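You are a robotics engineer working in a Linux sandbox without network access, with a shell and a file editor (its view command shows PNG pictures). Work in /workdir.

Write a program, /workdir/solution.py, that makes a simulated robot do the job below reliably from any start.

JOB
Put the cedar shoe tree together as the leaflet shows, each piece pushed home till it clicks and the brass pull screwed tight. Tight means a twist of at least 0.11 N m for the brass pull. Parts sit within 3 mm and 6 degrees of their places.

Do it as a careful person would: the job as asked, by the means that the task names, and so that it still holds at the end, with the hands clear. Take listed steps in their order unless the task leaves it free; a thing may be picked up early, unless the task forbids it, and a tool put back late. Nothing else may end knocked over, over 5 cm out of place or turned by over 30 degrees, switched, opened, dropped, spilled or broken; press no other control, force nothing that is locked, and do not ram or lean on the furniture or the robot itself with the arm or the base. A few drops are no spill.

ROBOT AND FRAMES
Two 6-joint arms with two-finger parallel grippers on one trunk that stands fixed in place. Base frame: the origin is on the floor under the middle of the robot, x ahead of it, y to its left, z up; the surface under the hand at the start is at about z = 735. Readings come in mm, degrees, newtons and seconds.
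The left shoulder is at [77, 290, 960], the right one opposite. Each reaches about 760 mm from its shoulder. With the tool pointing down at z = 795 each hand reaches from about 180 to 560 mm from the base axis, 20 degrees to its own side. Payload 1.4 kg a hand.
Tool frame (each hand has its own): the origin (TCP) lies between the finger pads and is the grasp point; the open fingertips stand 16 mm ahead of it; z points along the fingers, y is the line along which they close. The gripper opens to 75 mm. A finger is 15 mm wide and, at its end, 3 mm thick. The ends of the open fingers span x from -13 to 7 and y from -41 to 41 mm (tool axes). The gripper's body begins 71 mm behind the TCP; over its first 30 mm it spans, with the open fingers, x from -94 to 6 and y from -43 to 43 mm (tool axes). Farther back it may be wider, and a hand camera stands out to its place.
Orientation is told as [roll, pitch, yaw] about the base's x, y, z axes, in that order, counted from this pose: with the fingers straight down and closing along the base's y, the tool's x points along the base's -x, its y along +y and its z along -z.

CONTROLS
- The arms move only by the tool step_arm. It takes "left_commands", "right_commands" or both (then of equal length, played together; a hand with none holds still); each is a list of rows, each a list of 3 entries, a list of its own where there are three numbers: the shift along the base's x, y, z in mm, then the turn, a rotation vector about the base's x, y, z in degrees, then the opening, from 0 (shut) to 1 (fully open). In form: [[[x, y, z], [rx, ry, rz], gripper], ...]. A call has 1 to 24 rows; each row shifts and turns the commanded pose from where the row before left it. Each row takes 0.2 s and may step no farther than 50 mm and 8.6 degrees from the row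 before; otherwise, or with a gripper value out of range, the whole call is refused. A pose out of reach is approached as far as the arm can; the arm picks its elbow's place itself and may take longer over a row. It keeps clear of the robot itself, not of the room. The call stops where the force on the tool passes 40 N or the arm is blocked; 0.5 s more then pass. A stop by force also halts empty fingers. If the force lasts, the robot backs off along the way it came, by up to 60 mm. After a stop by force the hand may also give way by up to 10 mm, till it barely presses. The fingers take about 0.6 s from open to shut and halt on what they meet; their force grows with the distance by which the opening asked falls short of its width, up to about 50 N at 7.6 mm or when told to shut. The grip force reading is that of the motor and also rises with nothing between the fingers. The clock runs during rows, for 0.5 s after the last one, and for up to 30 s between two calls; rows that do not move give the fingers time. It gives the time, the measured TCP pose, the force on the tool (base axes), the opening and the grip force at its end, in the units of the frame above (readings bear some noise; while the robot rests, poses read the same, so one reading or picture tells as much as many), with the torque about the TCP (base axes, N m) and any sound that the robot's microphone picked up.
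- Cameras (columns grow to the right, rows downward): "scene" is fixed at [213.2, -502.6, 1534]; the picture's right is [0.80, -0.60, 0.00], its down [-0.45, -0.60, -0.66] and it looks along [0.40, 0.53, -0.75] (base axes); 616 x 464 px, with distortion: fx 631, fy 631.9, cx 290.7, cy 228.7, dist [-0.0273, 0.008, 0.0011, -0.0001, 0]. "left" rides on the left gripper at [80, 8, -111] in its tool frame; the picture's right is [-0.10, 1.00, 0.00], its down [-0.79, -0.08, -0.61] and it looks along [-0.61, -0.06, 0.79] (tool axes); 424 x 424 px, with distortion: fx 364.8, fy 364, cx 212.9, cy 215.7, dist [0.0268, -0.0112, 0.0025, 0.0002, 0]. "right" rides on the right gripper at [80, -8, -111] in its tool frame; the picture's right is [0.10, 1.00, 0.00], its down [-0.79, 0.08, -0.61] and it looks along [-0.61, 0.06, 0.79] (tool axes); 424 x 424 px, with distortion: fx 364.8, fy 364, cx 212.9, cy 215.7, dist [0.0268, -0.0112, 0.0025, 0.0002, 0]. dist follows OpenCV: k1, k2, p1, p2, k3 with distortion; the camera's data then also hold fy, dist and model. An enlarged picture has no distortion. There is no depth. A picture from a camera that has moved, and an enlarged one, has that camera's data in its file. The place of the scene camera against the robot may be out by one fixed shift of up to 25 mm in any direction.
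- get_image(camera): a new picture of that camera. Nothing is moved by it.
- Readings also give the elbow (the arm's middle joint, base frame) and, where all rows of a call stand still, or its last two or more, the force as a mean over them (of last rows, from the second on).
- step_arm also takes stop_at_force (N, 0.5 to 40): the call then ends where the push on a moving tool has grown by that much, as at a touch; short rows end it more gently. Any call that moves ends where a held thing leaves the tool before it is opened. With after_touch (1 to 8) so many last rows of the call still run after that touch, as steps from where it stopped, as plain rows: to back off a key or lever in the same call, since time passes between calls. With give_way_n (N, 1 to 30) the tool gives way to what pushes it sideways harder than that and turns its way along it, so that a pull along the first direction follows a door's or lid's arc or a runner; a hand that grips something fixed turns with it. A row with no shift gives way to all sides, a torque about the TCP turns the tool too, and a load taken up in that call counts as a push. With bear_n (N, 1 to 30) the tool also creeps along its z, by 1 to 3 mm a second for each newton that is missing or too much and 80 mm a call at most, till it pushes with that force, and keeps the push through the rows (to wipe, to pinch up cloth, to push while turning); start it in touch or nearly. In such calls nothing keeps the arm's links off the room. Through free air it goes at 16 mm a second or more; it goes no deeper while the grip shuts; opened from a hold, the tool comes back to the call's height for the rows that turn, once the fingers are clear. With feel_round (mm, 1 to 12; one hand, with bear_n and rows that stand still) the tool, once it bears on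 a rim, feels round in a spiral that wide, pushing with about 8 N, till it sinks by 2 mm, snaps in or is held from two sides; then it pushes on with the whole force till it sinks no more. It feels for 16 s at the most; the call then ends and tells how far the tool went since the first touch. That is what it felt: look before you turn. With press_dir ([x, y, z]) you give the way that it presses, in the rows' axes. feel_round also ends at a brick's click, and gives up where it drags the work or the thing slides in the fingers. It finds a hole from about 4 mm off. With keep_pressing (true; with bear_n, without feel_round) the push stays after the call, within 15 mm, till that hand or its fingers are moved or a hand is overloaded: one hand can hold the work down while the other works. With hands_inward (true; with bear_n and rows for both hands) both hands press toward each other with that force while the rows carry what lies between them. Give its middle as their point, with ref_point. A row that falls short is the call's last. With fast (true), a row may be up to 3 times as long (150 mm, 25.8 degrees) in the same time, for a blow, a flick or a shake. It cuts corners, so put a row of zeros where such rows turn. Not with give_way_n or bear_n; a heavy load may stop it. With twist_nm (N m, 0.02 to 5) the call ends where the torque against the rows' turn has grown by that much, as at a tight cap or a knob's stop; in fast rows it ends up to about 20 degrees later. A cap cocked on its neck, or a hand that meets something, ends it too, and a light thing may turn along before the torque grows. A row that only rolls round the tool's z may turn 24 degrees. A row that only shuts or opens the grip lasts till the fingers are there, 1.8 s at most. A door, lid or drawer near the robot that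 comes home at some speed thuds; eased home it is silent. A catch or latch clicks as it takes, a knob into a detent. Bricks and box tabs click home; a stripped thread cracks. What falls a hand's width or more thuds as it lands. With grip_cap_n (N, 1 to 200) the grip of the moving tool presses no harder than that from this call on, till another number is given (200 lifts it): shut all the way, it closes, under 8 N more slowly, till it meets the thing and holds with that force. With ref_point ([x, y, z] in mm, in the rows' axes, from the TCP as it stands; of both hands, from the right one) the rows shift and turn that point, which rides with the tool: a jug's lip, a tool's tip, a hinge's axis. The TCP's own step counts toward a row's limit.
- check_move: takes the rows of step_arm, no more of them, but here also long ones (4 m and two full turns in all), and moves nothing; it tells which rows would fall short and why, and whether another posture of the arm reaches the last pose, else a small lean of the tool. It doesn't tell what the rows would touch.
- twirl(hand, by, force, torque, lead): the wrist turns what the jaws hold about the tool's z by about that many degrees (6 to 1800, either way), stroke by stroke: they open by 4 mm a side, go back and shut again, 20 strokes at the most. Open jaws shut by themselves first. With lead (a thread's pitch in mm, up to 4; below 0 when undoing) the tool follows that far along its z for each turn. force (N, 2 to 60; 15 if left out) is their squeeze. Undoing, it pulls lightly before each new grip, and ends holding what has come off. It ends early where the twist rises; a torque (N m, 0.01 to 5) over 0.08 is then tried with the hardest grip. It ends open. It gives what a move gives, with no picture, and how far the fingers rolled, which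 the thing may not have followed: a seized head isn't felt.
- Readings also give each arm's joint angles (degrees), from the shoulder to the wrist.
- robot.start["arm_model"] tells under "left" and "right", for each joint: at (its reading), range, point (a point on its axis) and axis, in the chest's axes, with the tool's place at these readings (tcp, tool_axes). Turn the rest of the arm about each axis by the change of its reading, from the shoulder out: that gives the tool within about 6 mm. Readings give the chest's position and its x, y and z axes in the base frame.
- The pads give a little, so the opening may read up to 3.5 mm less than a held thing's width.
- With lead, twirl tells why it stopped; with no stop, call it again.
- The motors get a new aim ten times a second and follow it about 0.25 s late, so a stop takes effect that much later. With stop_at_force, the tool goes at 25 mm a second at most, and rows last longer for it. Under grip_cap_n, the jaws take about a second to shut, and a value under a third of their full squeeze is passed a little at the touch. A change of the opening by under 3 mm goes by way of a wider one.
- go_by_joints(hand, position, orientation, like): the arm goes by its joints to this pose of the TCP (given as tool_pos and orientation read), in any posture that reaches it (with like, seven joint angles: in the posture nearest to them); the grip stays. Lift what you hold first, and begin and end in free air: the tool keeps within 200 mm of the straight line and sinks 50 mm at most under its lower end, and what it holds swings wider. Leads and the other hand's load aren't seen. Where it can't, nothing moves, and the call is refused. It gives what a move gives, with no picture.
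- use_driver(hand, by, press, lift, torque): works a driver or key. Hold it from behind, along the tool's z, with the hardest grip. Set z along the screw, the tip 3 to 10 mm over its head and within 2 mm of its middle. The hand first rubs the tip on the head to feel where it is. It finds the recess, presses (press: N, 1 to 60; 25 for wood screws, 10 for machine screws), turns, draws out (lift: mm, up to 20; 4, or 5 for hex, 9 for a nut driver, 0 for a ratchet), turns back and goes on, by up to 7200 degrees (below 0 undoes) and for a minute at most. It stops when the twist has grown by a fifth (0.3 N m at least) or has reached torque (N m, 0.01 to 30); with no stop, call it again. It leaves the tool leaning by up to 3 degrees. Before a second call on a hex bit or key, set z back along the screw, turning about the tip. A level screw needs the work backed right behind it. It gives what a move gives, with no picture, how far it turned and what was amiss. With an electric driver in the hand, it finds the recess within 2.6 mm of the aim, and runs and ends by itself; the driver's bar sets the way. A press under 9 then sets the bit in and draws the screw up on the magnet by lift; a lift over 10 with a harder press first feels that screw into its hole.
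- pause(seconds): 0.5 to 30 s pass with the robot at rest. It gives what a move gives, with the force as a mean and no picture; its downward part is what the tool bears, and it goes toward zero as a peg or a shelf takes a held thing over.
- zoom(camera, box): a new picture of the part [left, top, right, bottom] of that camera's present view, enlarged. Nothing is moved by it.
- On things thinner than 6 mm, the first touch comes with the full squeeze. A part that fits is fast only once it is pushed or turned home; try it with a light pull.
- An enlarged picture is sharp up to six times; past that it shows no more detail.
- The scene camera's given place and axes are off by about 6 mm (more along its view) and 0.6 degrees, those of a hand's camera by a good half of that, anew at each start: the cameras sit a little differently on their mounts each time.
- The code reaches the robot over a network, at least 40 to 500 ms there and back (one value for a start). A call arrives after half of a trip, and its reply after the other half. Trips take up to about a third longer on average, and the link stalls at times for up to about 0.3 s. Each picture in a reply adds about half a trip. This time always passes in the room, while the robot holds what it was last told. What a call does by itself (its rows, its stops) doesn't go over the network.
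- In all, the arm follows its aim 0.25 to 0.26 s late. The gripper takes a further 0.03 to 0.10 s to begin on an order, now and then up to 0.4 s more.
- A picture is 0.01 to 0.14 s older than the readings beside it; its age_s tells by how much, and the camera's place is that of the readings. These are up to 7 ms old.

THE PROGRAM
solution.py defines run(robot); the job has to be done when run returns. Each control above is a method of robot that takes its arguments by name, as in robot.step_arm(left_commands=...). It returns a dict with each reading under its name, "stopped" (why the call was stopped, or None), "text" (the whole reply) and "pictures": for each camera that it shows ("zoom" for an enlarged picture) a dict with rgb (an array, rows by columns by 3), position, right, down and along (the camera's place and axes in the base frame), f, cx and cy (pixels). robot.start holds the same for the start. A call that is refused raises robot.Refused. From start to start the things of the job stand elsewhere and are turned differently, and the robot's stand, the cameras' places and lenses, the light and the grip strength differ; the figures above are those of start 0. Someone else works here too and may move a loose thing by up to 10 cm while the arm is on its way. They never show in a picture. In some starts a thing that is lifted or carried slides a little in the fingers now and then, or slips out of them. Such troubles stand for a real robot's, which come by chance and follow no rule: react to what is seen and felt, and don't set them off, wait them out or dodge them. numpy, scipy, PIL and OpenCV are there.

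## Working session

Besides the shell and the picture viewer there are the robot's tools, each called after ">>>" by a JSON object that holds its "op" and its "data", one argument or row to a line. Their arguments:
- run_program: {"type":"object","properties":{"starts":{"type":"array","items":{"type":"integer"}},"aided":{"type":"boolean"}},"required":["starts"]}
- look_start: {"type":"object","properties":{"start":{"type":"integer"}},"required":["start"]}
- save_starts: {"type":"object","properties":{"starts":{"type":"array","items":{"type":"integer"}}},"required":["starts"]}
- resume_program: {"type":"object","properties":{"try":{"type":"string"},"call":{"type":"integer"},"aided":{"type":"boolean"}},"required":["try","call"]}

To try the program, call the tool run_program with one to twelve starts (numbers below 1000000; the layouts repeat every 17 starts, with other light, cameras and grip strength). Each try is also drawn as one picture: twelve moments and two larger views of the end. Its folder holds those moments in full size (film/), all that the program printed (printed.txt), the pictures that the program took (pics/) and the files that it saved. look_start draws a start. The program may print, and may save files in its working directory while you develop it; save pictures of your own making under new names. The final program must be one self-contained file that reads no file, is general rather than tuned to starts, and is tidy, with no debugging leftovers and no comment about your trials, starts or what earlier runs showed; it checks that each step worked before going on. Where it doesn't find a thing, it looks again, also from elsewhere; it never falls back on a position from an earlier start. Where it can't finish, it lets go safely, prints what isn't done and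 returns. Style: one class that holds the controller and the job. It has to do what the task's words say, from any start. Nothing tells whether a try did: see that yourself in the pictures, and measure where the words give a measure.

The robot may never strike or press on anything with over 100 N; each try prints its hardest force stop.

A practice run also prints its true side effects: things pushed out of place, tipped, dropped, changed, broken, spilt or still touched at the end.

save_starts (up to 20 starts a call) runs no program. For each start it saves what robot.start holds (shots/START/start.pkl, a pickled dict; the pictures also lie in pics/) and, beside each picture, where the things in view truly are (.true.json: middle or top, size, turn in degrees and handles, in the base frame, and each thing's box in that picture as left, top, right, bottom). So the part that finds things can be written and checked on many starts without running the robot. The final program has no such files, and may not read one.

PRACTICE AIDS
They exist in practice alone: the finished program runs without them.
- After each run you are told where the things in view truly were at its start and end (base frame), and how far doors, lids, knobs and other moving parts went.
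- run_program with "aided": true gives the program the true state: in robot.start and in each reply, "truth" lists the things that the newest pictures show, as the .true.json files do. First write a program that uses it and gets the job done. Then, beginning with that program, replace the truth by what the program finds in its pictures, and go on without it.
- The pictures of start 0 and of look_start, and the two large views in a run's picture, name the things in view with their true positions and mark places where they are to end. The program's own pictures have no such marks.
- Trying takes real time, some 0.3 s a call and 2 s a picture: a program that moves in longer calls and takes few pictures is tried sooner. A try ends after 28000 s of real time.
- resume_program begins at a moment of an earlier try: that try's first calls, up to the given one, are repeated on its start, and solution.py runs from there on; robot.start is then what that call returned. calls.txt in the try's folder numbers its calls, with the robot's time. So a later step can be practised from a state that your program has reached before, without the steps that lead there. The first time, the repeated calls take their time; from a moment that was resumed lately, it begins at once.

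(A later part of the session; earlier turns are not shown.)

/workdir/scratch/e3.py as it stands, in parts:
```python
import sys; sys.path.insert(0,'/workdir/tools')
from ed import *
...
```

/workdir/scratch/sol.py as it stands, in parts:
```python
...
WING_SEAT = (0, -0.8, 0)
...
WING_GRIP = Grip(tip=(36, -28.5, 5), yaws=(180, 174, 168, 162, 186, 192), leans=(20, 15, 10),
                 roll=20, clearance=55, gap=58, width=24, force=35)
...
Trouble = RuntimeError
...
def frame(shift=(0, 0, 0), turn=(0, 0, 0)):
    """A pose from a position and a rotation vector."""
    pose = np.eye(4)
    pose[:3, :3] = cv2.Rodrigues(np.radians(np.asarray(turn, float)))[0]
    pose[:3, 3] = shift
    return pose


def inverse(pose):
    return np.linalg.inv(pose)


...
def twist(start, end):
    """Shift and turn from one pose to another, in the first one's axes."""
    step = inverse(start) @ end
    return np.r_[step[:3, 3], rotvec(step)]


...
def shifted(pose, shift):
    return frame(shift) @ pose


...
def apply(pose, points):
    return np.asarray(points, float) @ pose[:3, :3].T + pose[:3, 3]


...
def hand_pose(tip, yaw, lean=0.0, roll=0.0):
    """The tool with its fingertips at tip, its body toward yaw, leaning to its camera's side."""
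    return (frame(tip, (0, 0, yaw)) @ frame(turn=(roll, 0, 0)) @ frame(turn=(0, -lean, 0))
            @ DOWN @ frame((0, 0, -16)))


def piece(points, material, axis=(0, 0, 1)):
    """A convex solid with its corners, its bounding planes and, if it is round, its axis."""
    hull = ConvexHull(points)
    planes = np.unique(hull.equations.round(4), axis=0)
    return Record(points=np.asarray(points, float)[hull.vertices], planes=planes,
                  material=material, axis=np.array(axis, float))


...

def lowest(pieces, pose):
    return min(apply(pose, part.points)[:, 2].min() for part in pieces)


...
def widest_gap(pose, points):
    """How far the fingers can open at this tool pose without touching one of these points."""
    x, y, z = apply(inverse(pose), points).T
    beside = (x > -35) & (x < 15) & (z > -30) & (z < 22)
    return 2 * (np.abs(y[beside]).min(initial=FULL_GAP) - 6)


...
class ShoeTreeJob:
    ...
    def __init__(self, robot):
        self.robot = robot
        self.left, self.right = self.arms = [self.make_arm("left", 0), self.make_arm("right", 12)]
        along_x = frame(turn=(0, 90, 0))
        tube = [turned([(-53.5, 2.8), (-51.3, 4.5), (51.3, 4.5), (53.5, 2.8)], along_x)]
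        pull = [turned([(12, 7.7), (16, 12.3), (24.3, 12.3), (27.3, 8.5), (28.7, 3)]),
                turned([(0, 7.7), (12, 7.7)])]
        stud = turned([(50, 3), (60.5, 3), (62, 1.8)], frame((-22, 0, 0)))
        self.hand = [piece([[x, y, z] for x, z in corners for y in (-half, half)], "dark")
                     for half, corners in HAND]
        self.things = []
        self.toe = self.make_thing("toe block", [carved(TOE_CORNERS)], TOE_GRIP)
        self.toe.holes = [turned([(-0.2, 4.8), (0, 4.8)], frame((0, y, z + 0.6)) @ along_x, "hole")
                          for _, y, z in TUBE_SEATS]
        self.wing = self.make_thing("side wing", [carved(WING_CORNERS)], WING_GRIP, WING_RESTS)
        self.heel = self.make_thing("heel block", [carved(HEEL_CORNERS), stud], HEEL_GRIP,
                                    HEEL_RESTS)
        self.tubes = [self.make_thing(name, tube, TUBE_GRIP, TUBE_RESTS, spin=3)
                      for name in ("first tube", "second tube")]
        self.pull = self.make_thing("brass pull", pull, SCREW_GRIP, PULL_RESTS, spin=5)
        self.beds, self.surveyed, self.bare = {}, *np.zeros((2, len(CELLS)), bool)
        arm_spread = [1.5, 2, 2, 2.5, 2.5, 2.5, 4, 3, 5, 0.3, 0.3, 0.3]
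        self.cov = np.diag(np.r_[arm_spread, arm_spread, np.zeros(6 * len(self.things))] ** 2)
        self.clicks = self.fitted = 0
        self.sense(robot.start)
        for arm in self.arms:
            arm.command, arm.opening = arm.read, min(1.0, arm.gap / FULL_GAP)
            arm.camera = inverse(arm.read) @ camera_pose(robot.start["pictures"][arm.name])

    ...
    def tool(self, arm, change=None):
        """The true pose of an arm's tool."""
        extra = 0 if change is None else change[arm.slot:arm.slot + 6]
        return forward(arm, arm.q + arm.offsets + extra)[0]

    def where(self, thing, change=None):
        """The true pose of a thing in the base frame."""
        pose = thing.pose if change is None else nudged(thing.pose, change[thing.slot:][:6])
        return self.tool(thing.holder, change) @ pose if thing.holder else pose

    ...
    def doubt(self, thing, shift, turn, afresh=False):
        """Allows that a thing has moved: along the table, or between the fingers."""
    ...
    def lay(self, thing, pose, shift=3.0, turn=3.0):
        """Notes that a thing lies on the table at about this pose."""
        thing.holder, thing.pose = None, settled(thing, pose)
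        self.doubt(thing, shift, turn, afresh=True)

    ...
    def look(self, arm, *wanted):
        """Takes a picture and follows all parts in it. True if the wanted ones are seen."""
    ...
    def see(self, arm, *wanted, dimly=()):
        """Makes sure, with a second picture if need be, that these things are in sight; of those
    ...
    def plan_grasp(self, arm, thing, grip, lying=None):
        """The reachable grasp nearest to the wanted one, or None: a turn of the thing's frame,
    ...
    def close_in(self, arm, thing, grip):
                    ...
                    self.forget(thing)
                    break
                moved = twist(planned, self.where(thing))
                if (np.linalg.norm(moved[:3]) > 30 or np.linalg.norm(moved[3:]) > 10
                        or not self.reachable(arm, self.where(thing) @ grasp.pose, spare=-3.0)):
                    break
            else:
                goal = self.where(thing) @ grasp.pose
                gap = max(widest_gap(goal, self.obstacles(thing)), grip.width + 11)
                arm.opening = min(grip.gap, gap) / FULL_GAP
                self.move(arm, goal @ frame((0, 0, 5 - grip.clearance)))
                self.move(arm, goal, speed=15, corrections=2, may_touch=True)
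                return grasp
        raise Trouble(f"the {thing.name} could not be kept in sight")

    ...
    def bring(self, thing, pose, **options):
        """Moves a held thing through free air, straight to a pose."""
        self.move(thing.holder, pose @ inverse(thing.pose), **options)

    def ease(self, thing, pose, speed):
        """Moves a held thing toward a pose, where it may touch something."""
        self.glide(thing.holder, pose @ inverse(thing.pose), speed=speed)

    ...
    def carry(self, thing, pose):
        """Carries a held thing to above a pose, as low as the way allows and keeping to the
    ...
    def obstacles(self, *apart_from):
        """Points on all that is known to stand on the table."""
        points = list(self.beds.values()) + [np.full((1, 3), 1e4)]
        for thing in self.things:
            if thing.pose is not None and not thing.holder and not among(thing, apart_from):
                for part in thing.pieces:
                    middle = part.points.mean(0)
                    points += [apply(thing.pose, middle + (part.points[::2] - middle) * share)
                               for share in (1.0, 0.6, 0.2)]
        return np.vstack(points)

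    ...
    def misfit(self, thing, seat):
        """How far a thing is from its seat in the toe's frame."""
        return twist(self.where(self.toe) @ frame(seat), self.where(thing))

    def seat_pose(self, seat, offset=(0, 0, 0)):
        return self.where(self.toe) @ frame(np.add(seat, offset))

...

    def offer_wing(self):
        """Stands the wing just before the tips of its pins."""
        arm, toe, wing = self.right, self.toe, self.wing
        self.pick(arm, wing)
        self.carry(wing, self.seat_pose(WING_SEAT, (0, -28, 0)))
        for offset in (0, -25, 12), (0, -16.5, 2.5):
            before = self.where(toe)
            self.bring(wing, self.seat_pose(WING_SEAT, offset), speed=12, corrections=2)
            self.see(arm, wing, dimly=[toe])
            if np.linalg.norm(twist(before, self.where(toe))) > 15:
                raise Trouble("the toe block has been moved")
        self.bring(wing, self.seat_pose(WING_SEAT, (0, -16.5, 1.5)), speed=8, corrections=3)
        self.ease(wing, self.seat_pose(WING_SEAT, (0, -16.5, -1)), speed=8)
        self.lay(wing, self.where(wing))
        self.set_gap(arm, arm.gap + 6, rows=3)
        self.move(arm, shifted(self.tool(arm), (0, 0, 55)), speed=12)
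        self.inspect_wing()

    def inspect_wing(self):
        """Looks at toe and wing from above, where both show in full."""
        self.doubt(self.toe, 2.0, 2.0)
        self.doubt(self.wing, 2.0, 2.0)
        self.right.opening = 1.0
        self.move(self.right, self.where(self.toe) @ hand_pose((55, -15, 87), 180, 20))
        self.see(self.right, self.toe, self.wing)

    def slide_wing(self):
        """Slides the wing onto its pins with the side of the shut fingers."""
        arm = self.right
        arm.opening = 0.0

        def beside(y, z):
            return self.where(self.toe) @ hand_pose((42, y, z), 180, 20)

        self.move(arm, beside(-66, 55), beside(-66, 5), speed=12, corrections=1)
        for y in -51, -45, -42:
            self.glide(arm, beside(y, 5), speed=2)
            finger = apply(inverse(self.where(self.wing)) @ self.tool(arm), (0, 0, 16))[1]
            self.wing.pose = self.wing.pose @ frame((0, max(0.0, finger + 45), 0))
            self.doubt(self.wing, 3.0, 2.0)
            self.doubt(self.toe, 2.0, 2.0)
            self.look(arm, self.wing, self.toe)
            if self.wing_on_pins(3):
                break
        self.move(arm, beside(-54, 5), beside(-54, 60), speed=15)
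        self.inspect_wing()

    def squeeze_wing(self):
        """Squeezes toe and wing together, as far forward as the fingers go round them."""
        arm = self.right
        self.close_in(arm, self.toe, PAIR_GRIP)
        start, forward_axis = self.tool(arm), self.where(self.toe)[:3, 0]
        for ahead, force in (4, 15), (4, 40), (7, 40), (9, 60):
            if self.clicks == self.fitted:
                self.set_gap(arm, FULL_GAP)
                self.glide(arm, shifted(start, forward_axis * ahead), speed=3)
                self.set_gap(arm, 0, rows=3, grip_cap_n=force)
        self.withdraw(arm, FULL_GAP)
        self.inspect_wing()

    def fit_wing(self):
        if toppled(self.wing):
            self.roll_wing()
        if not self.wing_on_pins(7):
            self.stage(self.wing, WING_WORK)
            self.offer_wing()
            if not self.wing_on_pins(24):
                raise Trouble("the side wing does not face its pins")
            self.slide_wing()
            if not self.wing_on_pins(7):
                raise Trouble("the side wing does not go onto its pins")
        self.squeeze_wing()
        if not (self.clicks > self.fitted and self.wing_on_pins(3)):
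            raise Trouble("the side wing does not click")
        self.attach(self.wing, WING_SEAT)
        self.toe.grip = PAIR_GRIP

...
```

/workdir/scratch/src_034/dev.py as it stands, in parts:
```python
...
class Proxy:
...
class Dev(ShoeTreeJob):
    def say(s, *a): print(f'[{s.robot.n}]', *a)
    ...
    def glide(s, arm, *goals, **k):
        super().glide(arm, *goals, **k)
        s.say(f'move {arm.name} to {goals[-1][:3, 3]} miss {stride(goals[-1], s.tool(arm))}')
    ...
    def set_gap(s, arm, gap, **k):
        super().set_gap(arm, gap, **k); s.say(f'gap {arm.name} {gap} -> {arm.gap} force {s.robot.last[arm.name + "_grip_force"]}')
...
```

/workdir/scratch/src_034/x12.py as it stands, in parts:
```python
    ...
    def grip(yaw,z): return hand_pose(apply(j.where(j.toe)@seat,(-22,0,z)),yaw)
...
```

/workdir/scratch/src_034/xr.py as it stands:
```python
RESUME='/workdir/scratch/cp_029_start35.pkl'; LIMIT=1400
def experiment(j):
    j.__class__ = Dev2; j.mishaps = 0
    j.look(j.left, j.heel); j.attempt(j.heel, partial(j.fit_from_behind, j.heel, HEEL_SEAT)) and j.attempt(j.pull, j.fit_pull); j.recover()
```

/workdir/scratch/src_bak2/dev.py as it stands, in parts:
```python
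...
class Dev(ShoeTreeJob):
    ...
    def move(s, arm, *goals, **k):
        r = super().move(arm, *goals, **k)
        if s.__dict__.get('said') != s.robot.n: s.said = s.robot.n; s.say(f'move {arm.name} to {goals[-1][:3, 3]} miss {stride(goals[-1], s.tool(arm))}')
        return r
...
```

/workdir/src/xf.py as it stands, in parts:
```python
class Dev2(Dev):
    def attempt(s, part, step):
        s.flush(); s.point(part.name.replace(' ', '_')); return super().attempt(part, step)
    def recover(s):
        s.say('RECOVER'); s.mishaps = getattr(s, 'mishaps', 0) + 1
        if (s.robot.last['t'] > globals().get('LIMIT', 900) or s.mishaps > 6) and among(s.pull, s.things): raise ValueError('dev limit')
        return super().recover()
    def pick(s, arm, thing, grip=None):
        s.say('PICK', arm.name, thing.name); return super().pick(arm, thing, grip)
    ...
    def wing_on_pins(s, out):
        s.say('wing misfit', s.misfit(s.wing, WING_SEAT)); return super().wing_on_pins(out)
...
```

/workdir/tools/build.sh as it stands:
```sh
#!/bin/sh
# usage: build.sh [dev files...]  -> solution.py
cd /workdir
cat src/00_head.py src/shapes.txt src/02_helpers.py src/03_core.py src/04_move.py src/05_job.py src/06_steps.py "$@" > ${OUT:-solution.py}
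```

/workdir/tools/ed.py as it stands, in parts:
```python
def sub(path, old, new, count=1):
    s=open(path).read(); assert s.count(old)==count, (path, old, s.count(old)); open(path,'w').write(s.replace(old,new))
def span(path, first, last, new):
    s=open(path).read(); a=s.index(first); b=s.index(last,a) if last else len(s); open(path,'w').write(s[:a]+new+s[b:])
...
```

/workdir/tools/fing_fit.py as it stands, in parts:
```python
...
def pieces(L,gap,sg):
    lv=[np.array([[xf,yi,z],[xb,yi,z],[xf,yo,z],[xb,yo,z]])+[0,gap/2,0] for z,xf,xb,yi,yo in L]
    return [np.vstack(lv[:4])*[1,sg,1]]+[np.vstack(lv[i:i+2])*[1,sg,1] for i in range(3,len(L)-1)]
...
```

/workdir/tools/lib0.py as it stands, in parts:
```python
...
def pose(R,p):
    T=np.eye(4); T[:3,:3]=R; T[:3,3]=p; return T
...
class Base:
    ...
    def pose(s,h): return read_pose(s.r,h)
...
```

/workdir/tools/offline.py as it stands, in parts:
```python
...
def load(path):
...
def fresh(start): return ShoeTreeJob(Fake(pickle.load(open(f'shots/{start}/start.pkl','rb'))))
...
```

View /workdir/runs/051_start21/film.png

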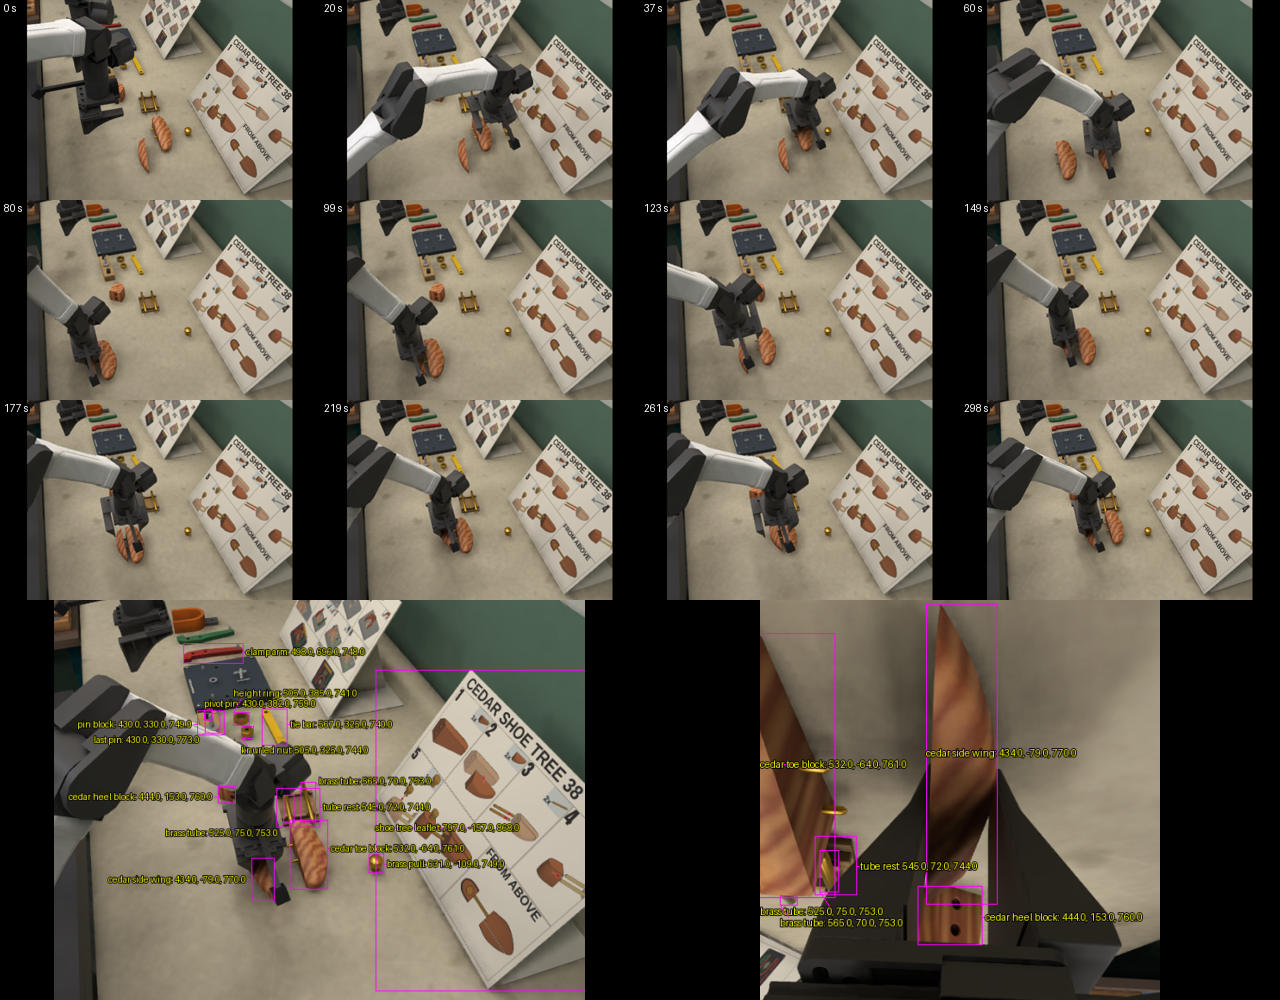

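```bash
cd /workdir; grep "wing misfit\|Trouble" runs/051_start21/log.txt | cut -c1-100 | sed -n 8,40p; python3 - <<'EOF'
import glob,re
rows=[]
for f in sorted(glob.glob('runs/0[2-5]*/log.txt')):
    L=open(f).read().split('\n'); m=[]
    for l in L:
        g=re.match(r'\[(\d+)\] wing misfit \[(.*)\]',l)
        if g: m.append((int(g[1]),[float(v) for v in g[2].split()]))
    for i,(n,v) in enumerate(m):
        if -24<v[1]<-12 and abs(v[0])<6 and (i==0 or not(-24<m[i-1][1][1]<-9 and abs(m[i-1][1][0])<6)):
            nxt=[(w[0],w[1]) for k,w in m[i+1:i+5] if k-n<14]
            rows.append((v[0],f[5:-8],v[1],v[5],nxt))
for r in sorted(rows): print(r)
EOF
```

```text
[64] wing misfit [ -2.4 -10.2   0.    0.    0.    0.1]
Trouble with the side wing: the right hand fell 50 mm short of its goal.
[75] wing misfit [ -2.2 -10.2   0.    0.    0.    0. ]
[99] wing misfit [ -1.3 -13.7   0.    0.    0.   -1.1]
[103] wing misfit [ -2.2 -10.2   0.    0.    0.    0.1]
[105] wing misfit [ -2.9 -10.    0.    0.    0.   -0. ]
[107] wing misfit [ -2.1 -10.2   0.    0.    0.   -0. ]
[110] wing misfit [ -2.4 -10.2   0.    0.    0.    0.1]
Trouble with the side wing: the side wing does not go onto its pins.
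[111] wing misfit [ -2.4 -10.2   0.    0.    0.    0.1]
Trouble with the side wing: the right hand fell 43 mm short of its goal.
[122] wing misfit [ -2.1 -10.3   0.    0.    0.    0. ]
[149] wing misfit [ -1.9 -15.8   0.    0.    0.   -0. ]
[152] wing misfit [ -2.2 -10.2   0.    0.    0.    0.1]
[154] wing misfit [-2.4 -0.5  0.   0.   0.  -0.5]
[157] wing misfit [ -3.4 -10.1   0.    0.    0.   -0.7]
Trouble with the side wing: the side wing does not go onto its pins.
[158] wing misfit [ -3.4 -10.1   0.    0.    0.   -0.7]
Trouble with the side wing: the right hand fell 39 mm short of its goal.
[169] wing misfit [ -2.5 -10.2   0.    0.    0.   -0.1]
Trouble with the side wing: the toe block is not where it should be.
    raise Trouble(f"the {missing[0].name} is not where it should be")
(-3.6, '051_start38', -16.0, 0.4, [(-3.6, -16.0)])
(-2.2, '026_start32', -17.3, 0.5, [(-3.3, -10.2), (-3.4, -10.0), (-1.0, -2.6), (-1.5, -4.7)])
(-2.1, '026_start11', -15.4, 0.3, [(-2.0, -10.3), (-0.4, -3.8), (0.7, -0.4), (-0.2, -1.5)])
(-2.0, '027_start17', -16.9, 1.9, [(-5.1, -9.9), (-3.6, -10.1), (-4.8, -9.7)])
(-2.0, '027_start29', -16.9, 0.2, [(-0.7, -5.6), (-0.0, -1.3), (-0.3, -1.5)])
(-2.0, '051_start21', -16.5, -0.0, [(-2.5, -10.2), (-2.1, -10.1), (-2.6, -10.1), (-2.4, -10.2)])
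(-1.9, '030_start55', -16.2, 0.3, [(-1.4, -9.7), (-0.4, -0.6), (-0.4, -1.5)])
(-1.7, '027_start21', -15.6, -0.1, [(-0.4, -7.0), (-0.1, -1.2), (-0.3, -1.5)])
(-1.6, '026_start24', -16.8, 0.3, [(-2.1, -10.4), (-0.3, -7.0), (0.2, -0.8), (-0.0, -1.6)])
(-1.6, '030_start39', -17.0, 0.6, [(0.2, -5.5), (0.0, -1.3), (-0.5, -1.5)])
(-1.6, '030_start51', -17.0, 0.3, [(-3.5, -10.0), (-0.4, -0.6), (-0.4, -1.4)])
(-1.5, '030_start60', -16.6, 0.2, [(-0.3, -5.7), (0.3, -1.3), (-0.5, -1.5)])
(-1.4, '027_start18', -16.7, 0.5, [(-2.3, -10.4), (-1.9, -3.6), (-1.5, -0.6), (0.0, -1.6)])
(-1.4, '027_start49', -18.2, 0.4, [(-0.3, -4.7), (-0.3, -0.8), (-0.7, -1.5)])
(-1.4, '027_start5', -17.6, 1.0, [(-2.7, -7.4), (-3.7, -2.4), (-3.9, 0.8), (28.1, -39.0)])
(-1.4, '030_start45', -17.0, 0.9, [(-1.2, -6.6), (-0.7, -1.0), (-0.5, -1.6)])
(-1.3, '027_start26', -17.4, 0.3, [(0.2, -4.4), (-0.0, -0.7), (-0.7, -1.5)])
(-1.3, '029_start35', -17.2, 0.2, [(-2.2, -7.5), (-2.3, -1.6), (-1.9, -10.6), (-1.9, -10.6)])
(-1.3, '051_start25', -18.7, 1.7, [(-0.6, -4.8), (0.2, -1.0), (-0.2, -1.8)])
(-1.2, '026_start33', -18.7, 1.6, [(-1.8, -10.1), (-1.8, -9.9), (0.3, -0.8), (-0.1, -1.6)])
(-1.2, '029_start66', -16.8, 0.7, [(-3.1, -10.2), (-3.7, -9.9), (0.1, -1.9), (-1.2, -4.0)])
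(-1.2, '030_start61', -15.7, 0.3, [(-0.6, -4.9), (0.6, -0.7), (-0.6, -1.5)])
(-1.1, '026_start11', -16.9, 0.2, [(-2.2, -6.7), (-3.2, -0.8), (-3.6, 2.0)])
(-1.1, '027_start50', -18.9, 1.6, [(-0.6, -7.1), (-0.3, -0.6), (-0.3, -1.5)])
(-1.1, '029_start38', -16.9, -0.1, [(-1.2, -6.7), (-0.2, -1.0), (-0.3, -1.5)])
(-1.0, '029_start36', -15.4, 0.2, [(-1.2, -5.8), (-0.2, -1.6), (-0.7, -1.4)])
(-1.0, '029_start37', -17.9, 0.5, [(-0.5, -4.0), (-0.5, -1.2), (-0.4, -1.5)])
(-1.0, '029_start39', -16.1, 0.2, [(-0.3, -5.3), (0.8, -1.1), (-1.0, -1.5)])
(-1.0, '029_start47', -16.1, 0.4, [(-0.7, -6.0), (0.4, -0.8), (-0.4, -1.5)])
(-0.9, '026_start27', -16.6, 0.1, [(-1.2, -6.4), (-0.4, -1.0), (-0.9, -1.4)])
(-0.9, '051_start111', -18.3, 0.6, [(-0.8, -6.7), (0.7, -1.6), (0.0, -1.6)])
(-0.7, '026_start25', -19.8, 2.3, [(-1.5, -9.3), (0.7, -1.6), (0.3, -1.8)])
(-0.7, '026_start5', -16.5, -0.1, [(-0.4, -4.8), (0.0, -1.0), (-0.3, -1.6)])
(-0.7, '030_start59', -20.9, 2.1, [(-0.8, -11.0), (-0.4, -3.8), (1.0, -1.1), (0.3, -1.5)])
(-0.6, '027_start30', -20.4, 2.9, [(-1.3, -8.6), (1.8, -2.3), (-0.2, -1.5)])
(-0.6, '027_start31', -16.0, 0.4, [(-1.0, -5.3), (-0.2, -1.1), (-0.2, -1.5)])
(-0.6, '030_start53', -17.5, 0.3, [(-1.2, -7.2), (-0.3, -1.4), (-1.1, -1.5)])
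(-0.6, '051_start110', -19.8, 2.1, [(-1.2, -8.7), (0.3, -1.2), (0.2, -1.5)])
(-0.5, '026_start18', -15.7, -0.6, [(-0.8, -5.9), (-0.5, -0.8), (-0.8, -1.6)])
(-0.5, '026_start3', -16.8, 0.1, [(-0.3, -2.5), (-1.1, -3.5)])
(-0.5, '026_start30', -18.4, 0.3, [(-0.7, -7.4), (0.4, -1.0), (-0.7, -1.4)])
(-0.4, '027_start25', -17.9, 0.6, [(-1.2, -8.1), (-0.9, -5.1), (1.7, -1.5), (-0.3, -1.7)])
(-0.4, '029_start42', -19.3, 1.2, [(-0.9, -9.0), (-0.5, -2.6), (-1.0, -2.9)])
(-0.3, '030_start57', -17.4, 0.1, [(-0.7, -9.2), (-0.5, -1.7), (-1.0, -2.1)])
(-0.3, '051_start59', -17.8, 0.3, [(-0.1, -7.6), (0.2, -1.7), (-0.5, -1.8)])
(-0.2, '029_start45', -17.4, 0.4, [(-1.5, -8.7), (-0.8, -1.1), (-0.5, -1.6)])
(-0.2, '030_start41', -15.9, -0.3, [(-0.1, -5.7), (-0.1, -1.0), (-0.9, -1.5)])
(-0.1, '030_start54', -17.5, 0.5, [(-1.1, -7.8), (0.5, -1.2), (0.4, -1.5)])
(-0.1, '051_start109', -18.8, 0.4, [(-0.8, -4.1), (0.4, -1.0), (-0.0, -1.5)])
(0.0, '027_start44', -18.0, 0.2, [(-0.2, -5.1), (-0.2, -1.2), (-0.5, -1.5)])
(0.1, '030_start57', -21.3, 2.2, [(-4.1, -9.8), (-4.9, -5.2), (-5.7, -1.2)])
(0.1, '051_start17', -16.7, -0.0, [(-2.7, -7.7), (-1.3, -1.1), (-0.2, -1.4)])
(0.1, '051_start35', -17.3, 0.4, [(-1.0, -7.0), (-1.0, -1.5), (-0.6, -1.6)])
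(0.2, '029_start34', -16.5, 0.1, [(-1.1, -4.4), (0.1, -1.1), (-0.5, -1.5)])
(0.3, '030_start52', -16.7, -0.0, [(-0.6, -7.0), (-0.2, -1.2), (-1.0, -1.5)])
(0.3, '051_start52', -17.0, 0.3, [(-0.5, -5.9), (-0.2, -1.0), (-1.0, -1.5)])
(0.4, '029_start41', -18.8, -0.6, [(0.3, -4.8), (-0.1, -0.8), (-0.3, -1.6)])
(0.5, '026_start2', -15.3, 0.0, [(-0.3, -7.5), (0.4, -1.2), (-0.0, -1.6)])
(0.5, '048_start108', -18.2, 0.0, [(0.3, -9.0), (0.5, -2.7), (-0.1, -2.7)])
(0.6, '026_start23', -22.0, 3.2, [(-1.5, -7.5), (0.1, -1.7), (0.5, -1.8)])
(0.6, '051_start18', -15.7, 0.2, [(0.0, -7.1), (0.2, -1.4), (-0.0, -1.6)])
(0.7, '051_start108', -16.3, 0.3, [(0.1, -7.2), (0.2, -1.2), (-0.5, -1.6)])
(1.7, '029_start40', -21.1, 2.0, [(-0.8, -10.0), (1.5, -1.9), (-0.7, -2.6)])
(2.4, '027_start5', -19.3, 0.8, [(2.5, -10.3), (2.1, -10.2), (2.1, -10.5), (1.8, -10.4)])
```

```bash
cd /workdir; cat > scratch/e4.py <<'EOF'
import sys; sys.path.insert(0,'/workdir/tools')
from ed import *
sub(P, "beside = (x > -35) & (x < 15) & (z > -30) & (z < 22)", "beside = (x > -45) & (x < 20) & (z > -45) & (z < 25)")
sub(J, "gap = max(widest_gap(goal, self.obstacles(thing)), grip.width + 11)", "gap = max(widest_gap(goal, self.obstacles(thing)), grip.width + 8, 30)")
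span(S, "    def offer_wing", "    def inspect_wing", '''    def offer_wing(self, ahead):
        """Stands the wing just before the tips of its pins, aiming so far ahead of them."""
        arm, toe, wing = self.right, self.toe, self.wing
        seat = np.add(WING_SEAT, (ahead, 0, 0))
        self.pick(arm, wing)
        self.carry(wing, self.seat_pose(seat, (0, -28, 0)))
        for offset in (0, -25, 12), (0, -16.5, 2.5):
            before = self.where(toe)
            self.bring(wing, self.seat_pose(seat, offset), speed=12, corrections=2)
            self.see(arm, wing, dimly=[toe])
            if np.linalg.norm(twist(before, self.where(toe))) > 15:
                raise Trouble("the toe block has been moved")
        self.bring(wing, self.seat_pose(seat, (0, -16.5, 1.5)), speed=8, corrections=3)
        self.ease(wing, self.seat_pose(seat, (0, -16.5, -1)), speed=8)
        self.lay(wing, self.where(wing))
        self.set_gap(arm, arm.gap + 6, rows=3)
        self.move(arm, shifted(self.tool(arm), (0, 0, 55)), speed=12)
        self.inspect_wing()

''')
span(S, "    def slide_wing", "    def squeeze_wing", '''    def slide_wing(self):
        """Slides the wing onto its pins with the side of the shut fingers, steering it."""
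        arm, x = self.right, 42.0
        arm.opening = 0.0

        def beside(y, z):
            return self.where(self.toe) @ hand_pose((x, y, z), 180, 20)

        self.move(arm, beside(-66, 55), beside(-66, 5), speed=12, corrections=1)
        for y in -51, -45, -42:
            x -= np.clip(2 * self.misfit(self.wing, WING_SEAT)[0], -5, 5)
            self.glide(arm, beside(y, 5), speed=2)
            finger = apply(inverse(self.where(self.wing)) @ self.tool(arm), (0, 0, 16))[1]
            self.wing.pose = self.wing.pose @ frame((0, max(0.0, finger + 45), 0))
            self.doubt(self.wing, 3.0, 2.0)
            self.doubt(self.toe, 2.0, 2.0)
            self.look(arm, self.wing, self.toe)
            if self.wing_on_pins(3):
                break
        self.move(arm, beside(-54, 5), beside(-54, 60), speed=15)
        self.inspect_wing()

''')
sub(S, '''            self.offer_wing()
            if not self.wing_on_pins(24):
                raise Trouble("the side wing does not face its pins")
''', '''            self.offer_wing(self.wing_aim)
            self.wing_aim -= 0.5 * np.clip(self.misfit(self.wing, WING_SEAT)[0], -3, 3)
            if not self.wing_on_pins(24):
                raise Trouble("the side wing does not face its pins")
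''')
sub(C, "        self.clicks = self.fitted = 0\n", "        self.clicks = self.fitted = 0\n        self.wing_aim = 0.8\n")
EOF
python3 scratch/e4.py
cat > scratch/xv.py <<'EOF'
def boot(robot, path=None):
    before, r = pickle.load(open(STATE, 'rb')); job = Dev2.__new__(Dev2); job.__dict__.update(pickle.loads(before))
    job.robot = Proxy(robot, int(STATE[-7:-4]) - 1); job.mishaps = 0
    job.__dict__.setdefault('wing_aim', 0.8)
    return job
LIMIT = 1400
EOF
cat scratch/xv.py > src/xr.py; cat >> src/xr.py <<'EOF'
STATE = '/workdir/runs/051_start21/v%03d.pkl' % 52
def experiment(j):
    j.see(j.right, j.toe, j.wing); j.wing_on_pins(24); j.slide_wing(); j.wing_on_pins(7)
EOF
tools/build.sh src/dev.py src/xf.py src/xr.py; sed -n 50,54p runs/051_start21/calls.txt; python3 - <<'EOF'
import sys; sys.path.insert(0,'/workdir/tools')
from offline import *
job,arm,rgb=load('runs/051_start21/v068.pkl')
G=job.plan_grasp(job.right,job.wing,WING_GRIP); goal=job.where(job.wing)@G.pose
print(widest_gap(goal,job.obstacles(job.wing)))
for p in (-12,-17,-22): 
    job.wing.pose=job.toe.pose@frame((0,p,0)); print(p,widest_gap(job.wing.pose@G.pose,job.obstacles(job.wing)))
EOF
```

```text
50 84.6 s step_arm
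51 86.6 s step_arm
52 86.7 s get_image
53 90.2 s step_arm
54 91.4 s step_arm
58.450739267729205
-12 60.25490196078431
-17 70.2549019607842
-22 80.25490196078431
```

>>> {"op": "resume_program", "data": {
  "try": "051_start21",
  "call": 51
}}

```text
start 21: the program ran to its end; ended at 101 s after 10 calls; force stops 0; side effects: none; picture: runs/052_start21/film.png
truly, at the start (base frame, mm): cedar toe block middle [549.0, -99.0, 761.0], turned -168.0 degrees; cedar side wing middle [452.0, -161.0, 759.0], turned -59.0 degrees; brass tube middle [525.0, 75.0, 753.0], turned 173.0 degrees; brass tube middle [565.0, 70.0, 753.0], turned 173.0 degrees; cedar heel block middle [444.0, 153.0, 760.0], turned -12.0 degrees; brass pull middle [631.0, -109.0, 749.0], turned 40.0 degrees; pivot pin middle [430.0, 278.0, 759.0], turned 180.0 degrees; last pin middle [430.0, 330.0, 773.0], turned 180.0 degrees; pin block middle [430.0, 330.0, 749.0], turned -90.0 degrees; tube rest middle [545.0, 72.0, 744.0], turned -97.0 degrees; knurled nut middle [505.0, 325.0, 744.0], turned 180.0 degrees; tie bar middle [567.0, 325.0, 740.0], turned -88.0 degrees
truly, at the end (base frame, mm): cedar toe block middle [348.0, -143.0, 761.0], turned -168.0 degrees; cedar side wing middle [305.0, -137.0, 759.0], turned -84.0 degrees; brass tube middle [525.0, 75.0, 753.0], turned 173.0 degrees; brass tube middle [565.0, 70.0, 753.0], turned 173.0 degrees; cedar heel block middle [444.0, 153.0, 760.0], turned -12.0 degrees; brass pull middle [631.0, -109.0, 749.0], turned 40.0 degrees; pivot pin middle [430.0, 382.0, 759.0], turned 180.0 degrees; last pin middle [430.0, 330.0, 773.0], turned 180.0 degrees; pin block middle [430.0, 330.0, 749.0], turned -90.0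 degrees; pivot pin middle [430.0, 278.0, 759.0], turned 180.0 degrees; height ring middle [505.0, 385.0, 741.0], turned 180.0 degrees; knurled nut middle [505.0, 325.0, 744.0], turned 180.0 degrees; tube rest middle [545.0, 72.0, 744.0], turned -97.0 degrees; tie bar middle [567.0, 325.0, 740.0], turned -88.0 degrees; clamp arm middle [498.0, 696.0, 748.0], turned -93.0 degrees
[61] CHECKPOINT end t 100.5
```

```bash
cd /workdir; grep "misfit\|move" runs/052_start21/log.txt; python3 - <<'EOF'
import sys; sys.path.insert(0,'/workdir/tools')
from offline import *
job=fresh(2)
for t in job.toe,job.wing:
    P=t.pieces[0].points; print(t.name,len(P),P.min(0),P.max(0))
P=job.toe.pieces[0].points; print(P[P[:,1]<-11][np.argsort(P[P[:,1]<-11][:,0])].round(1).tolist())
P=job.wing.pieces[0].points; print(P[np.argsort(P[:,0])].round(1).tolist())
EOF
```

```text
[52] wing misfit [ -2.  -16.5   0.    0.    0.    0.1]
[53] move right to [ 260.8 -130.6  755. ] miss [-2.1 -0.9 -0.6 -0.3  0.2 -0. ]
[54] move right to [ 260.8 -130.6  755. ] miss [ 1.5  1.7  0.4  0.1 -0.3 -0.1]
[55] move right to [ 275.8 -134.6  755. ] miss [-0.2  0.2  0.5  0.1  0.1 -0.2]
[56] wing misfit [-0.1 -5.9  0.   0.   0.   0.8]
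[57] move right to [ 281.5 -133.3  755. ] miss [-0.9 -1.1 -0.  -0.1  0.1  0.1]
[58] wing misfit [ 0.3 -1.3  0.   0.   0.  -0.2]
[59] move right to [ 273.1 -133.9  810. ] miss [-0.1 -0.2 -0.   0.1 -0.1  0. ]
[60] move right to [ 312.1 -142.5  837. ] miss [-0.3 -0.7  0.4  0.1  0.1  0.2]
[61] wing misfit [-0.2 -1.4  0.   0.   0.  -0.2]
toe block 51 [  0. -15.   0.] [117.9  38.3  52.2]
side wing 54 [  0.  -41.2   0. ] [104.4 -16.   48.6]
[[0.0, -15.0, 0.0], [0.0, -15.0, 51.9], [59.9, -15.0, 33.5], [95.4, -15.0, 22.0], [102.7, -15.0, 18.5], [106.2, -15.0, 14.7], [106.7, -15.0, 10.5], [107.1, -15.0, 0.0], [111.0, -11.3, 11.7]]
[[0.0, -35.2, 0.0], [0.0, -16.0, 0.0], [0.0, -35.7, 18.8], [0.0, -34.3, 30.1], [0.0, -32.4, 34.4], [0.0, -16.0, 48.6], [11.5, -16.0, 45.7], [12.5, -37.6, 0.0], [18.1, -38.2, 21.0], [19.9, -35.3, 29.0], [20.9, -39.4, 13.4], [23.3, -16.0, 42.4], [23.5, -39.5, 0.0], [28.0, -39.8, 18.9], [29.2, -36.1, 25.8], [30.4, -40.9, 12.2], [33.0, -40.7, 0.0], [38.6, -39.9, 17.3], [38.8, -36.0, 22.9], [39.5, -41.2, 11.5], [41.4, -40.7, 0.0], [48.5, -40.0, 0.0], [48.9, -34.9, 20.5], [49.1, -40.0, 10.6], [49.1, -38.4, 15.8], [49.5, -16.0, 34.6], [56.4, -38.3, 0.0], [59.1, -36.0, 14.5], [59.3, -37.4, 9.8], [67.5, -35.0, 0.0], [68.8, -33.4, 13.5], [68.9, -30.1, 18.2], [69.6, -34.1, 9.2], [77.9, -30.2, 12.7], [78.0, -26.6, 18.0], [78.8, -30.7, 0.0], [79.0, -30.6, 8.4], [86.1, -23.4, 17.7], [86.5, -26.5, 12.5], [87.1, -26.9, 7.5], [88.3, -26.1, 0.0], [90.7, -16.0, 21.8], [93.3, -20.7, 16.9], [93.7, -23.0, 6.8], [94.3, -22.3, 12.7], [95.9, -21.8, 0.0], [96.7, -16.0, 19.5], [99.1, -18.4, 15.6], [100.2, -18.6, 11.9], [100.6, -18.7, 0.0], [101.4, -16.0, 16.7], [103.6, -16.0, 14.0], [104.2, -16.0, 9.4], [104.4, -16.0, 0.0]]
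```

```bash
cd /workdir; cat > scratch/e5.py <<'EOF'
import sys; sys.path.insert(0,'/workdir/tools')
from ed import *
sub(P, "beside = (x > -45) & (x < 20) & (z > -45) & (z < 25)", "beside = (x > -35) & (x < 15) & (z > -30) & (z < 22)")
sub(P, '''def lowest(pieces''', '''def filled(part):
    """Points on and in a piece."""
    grid = np.array(list(product(*np.linspace(part.points.min(0), part.points.max(0), 6).T)))
    inside = (grid @ part.planes[:, :3].T + part.planes[:, 3]).max(1) < 0.1
    return np.vstack([part.points[::2], grid[inside]])


def lowest(pieces''')
sub(J, '''                for part in thing.pieces:
                    middle = part.points.mean(0)
                    points += [apply(thing.pose, middle + (part.points[::2] - middle) * share)
                               for share in (1.0, 0.6, 0.2)]
''', '''                points += [apply(thing.pose, filled(part)) for part in thing.pieces]
''')
EOF
python3 scratch/e5.py; python3 - <<'EOF'
import sys; sys.path.insert(0,'/workdir/tools')
from offline import *
job,arm,rgb=load('runs/051_start21/v068.pkl')
G=job.plan_grasp(job.right,job.wing,WING_GRIP); goal=job.where(job.wing)@G.pose
print(widest_gap(goal,job.obstacles(job.wing)), len(job.obstacles()))
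for p in (-12,-17,-22): 
    job.wing.pose=job.toe.pose@frame((0,p,0)); print(p,widest_gap(job.wing.pose@G.pose,job.obstacles(job.wing)))
EOF
python3 scratch/t13.py > scratch/o3.txt 2>&1; diff <(sed 's/ [0-9.]*$//' scratch/o2.txt) <(sed 's/ [0-9.]*$//' scratch/o3.txt)
cat scratch/xv.py > src/xr.py; cat >> src/xr.py <<'EOF'
STATE = '/workdir/runs/051_start21/v%03d.pkl' % 63
def experiment(j):
    j.see(j.right, j.toe, j.wing); j.recover(); j.say('RESULT', j.attempt(j.wing, j.fit_wing))
EOF
tools/build.sh src/dev.py src/xf.py src/xr.py
```

```text
37.162136282384836 1142
-12 38.999999999999886
-17 48.99999999999977
-22 58.999999999999886
8c8
< 7 r:toe[7,0,-3] MISS6 (312,-100,-90) r:side[3,0,12] l:first l:second l:heel[-1,0,-6] r:brass (400,120,20) l:brass -120..50
---
> 7 r:toe[7,0,-3] MISS7 (312,-100,-90) r:side[3,0,12] l:first l:second l:heel[-1,0,-6] r:brass (400,120,20) l:brass -120..50
```

>>> {"op": "resume_program", "data": {
  "try": "051_start21",
  "call": 62
}}

```text
start 21: the program ran to its end; ended at 178 s after 51 calls; force stops 0; side effects: none; picture: runs/053_start21/film.png
truly, at the start (base frame, mm): cedar toe block middle [549.0, -99.0, 761.0], turned -168.0 degrees; cedar side wing middle [452.0, -161.0, 759.0], turned -59.0 degrees; brass tube middle [525.0, 75.0, 753.0], turned 173.0 degrees; brass tube middle [565.0, 70.0, 753.0], turned 173.0 degrees; cedar heel block middle [444.0, 153.0, 760.0], turned -12.0 degrees; brass pull middle [631.0, -109.0, 749.0], turned 40.0 degrees; pivot pin middle [430.0, 278.0, 759.0], turned 180.0 degrees; last pin middle [430.0, 330.0, 773.0], turned 180.0 degrees; pin block middle [430.0, 330.0, 749.0], turned -90.0 degrees; tube rest middle [545.0, 72.0, 744.0], turned -97.0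 degrees; knurled nut middle [505.0, 325.0, 744.0], turned 180.0 degrees; tie bar middle [567.0, 325.0, 740.0], turned -88.0 degrees
truly, at the end (base frame, mm): cedar toe block middle [377.0, -143.0, 761.0], turned -97.0 degrees; cedar side wing middle [336.0, -135.0, 759.0], turned 64.0 degrees; brass tube middle [525.0, 75.0, 753.0], turned 173.0 degrees; brass tube middle [565.0, 70.0, 753.0], turned 173.0 degrees; cedar heel block middle [444.0, 153.0, 760.0], turned -12.0 degrees; brass pull middle [631.0, -109.0, 749.0], turned 40.0 degrees; pivot pin middle [430.0, 382.0, 759.0], turned 180.0 degrees; last pin middle [430.0, 330.0, 773.0], turned 180.0 degrees; pin block middle [430.0, 330.0, 749.0], turned -90.0 degrees; pivot pin middle [430.0, 278.0, 759.0], turned 180.0 degrees; height ring middle [505.0, 385.0, 741.0], turned 180.0 degrees; knurled nut middle [505.0, 325.0, 744.0], turned 180.0 degrees; tube rest middle [545.0, 72.0, 744.0], turned -97.0 degrees; tie bar middle [567.0, 325.0, 740.0], turned -88.0 degrees; clamp arm middle [498.0, 696.0, 748.0], turned -93.0 degrees; shoe tree leaflet middle [797.0, -157.0, 868.0], turned -90.0 degrees
[113] CHECKPOINT end t 177.7
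```

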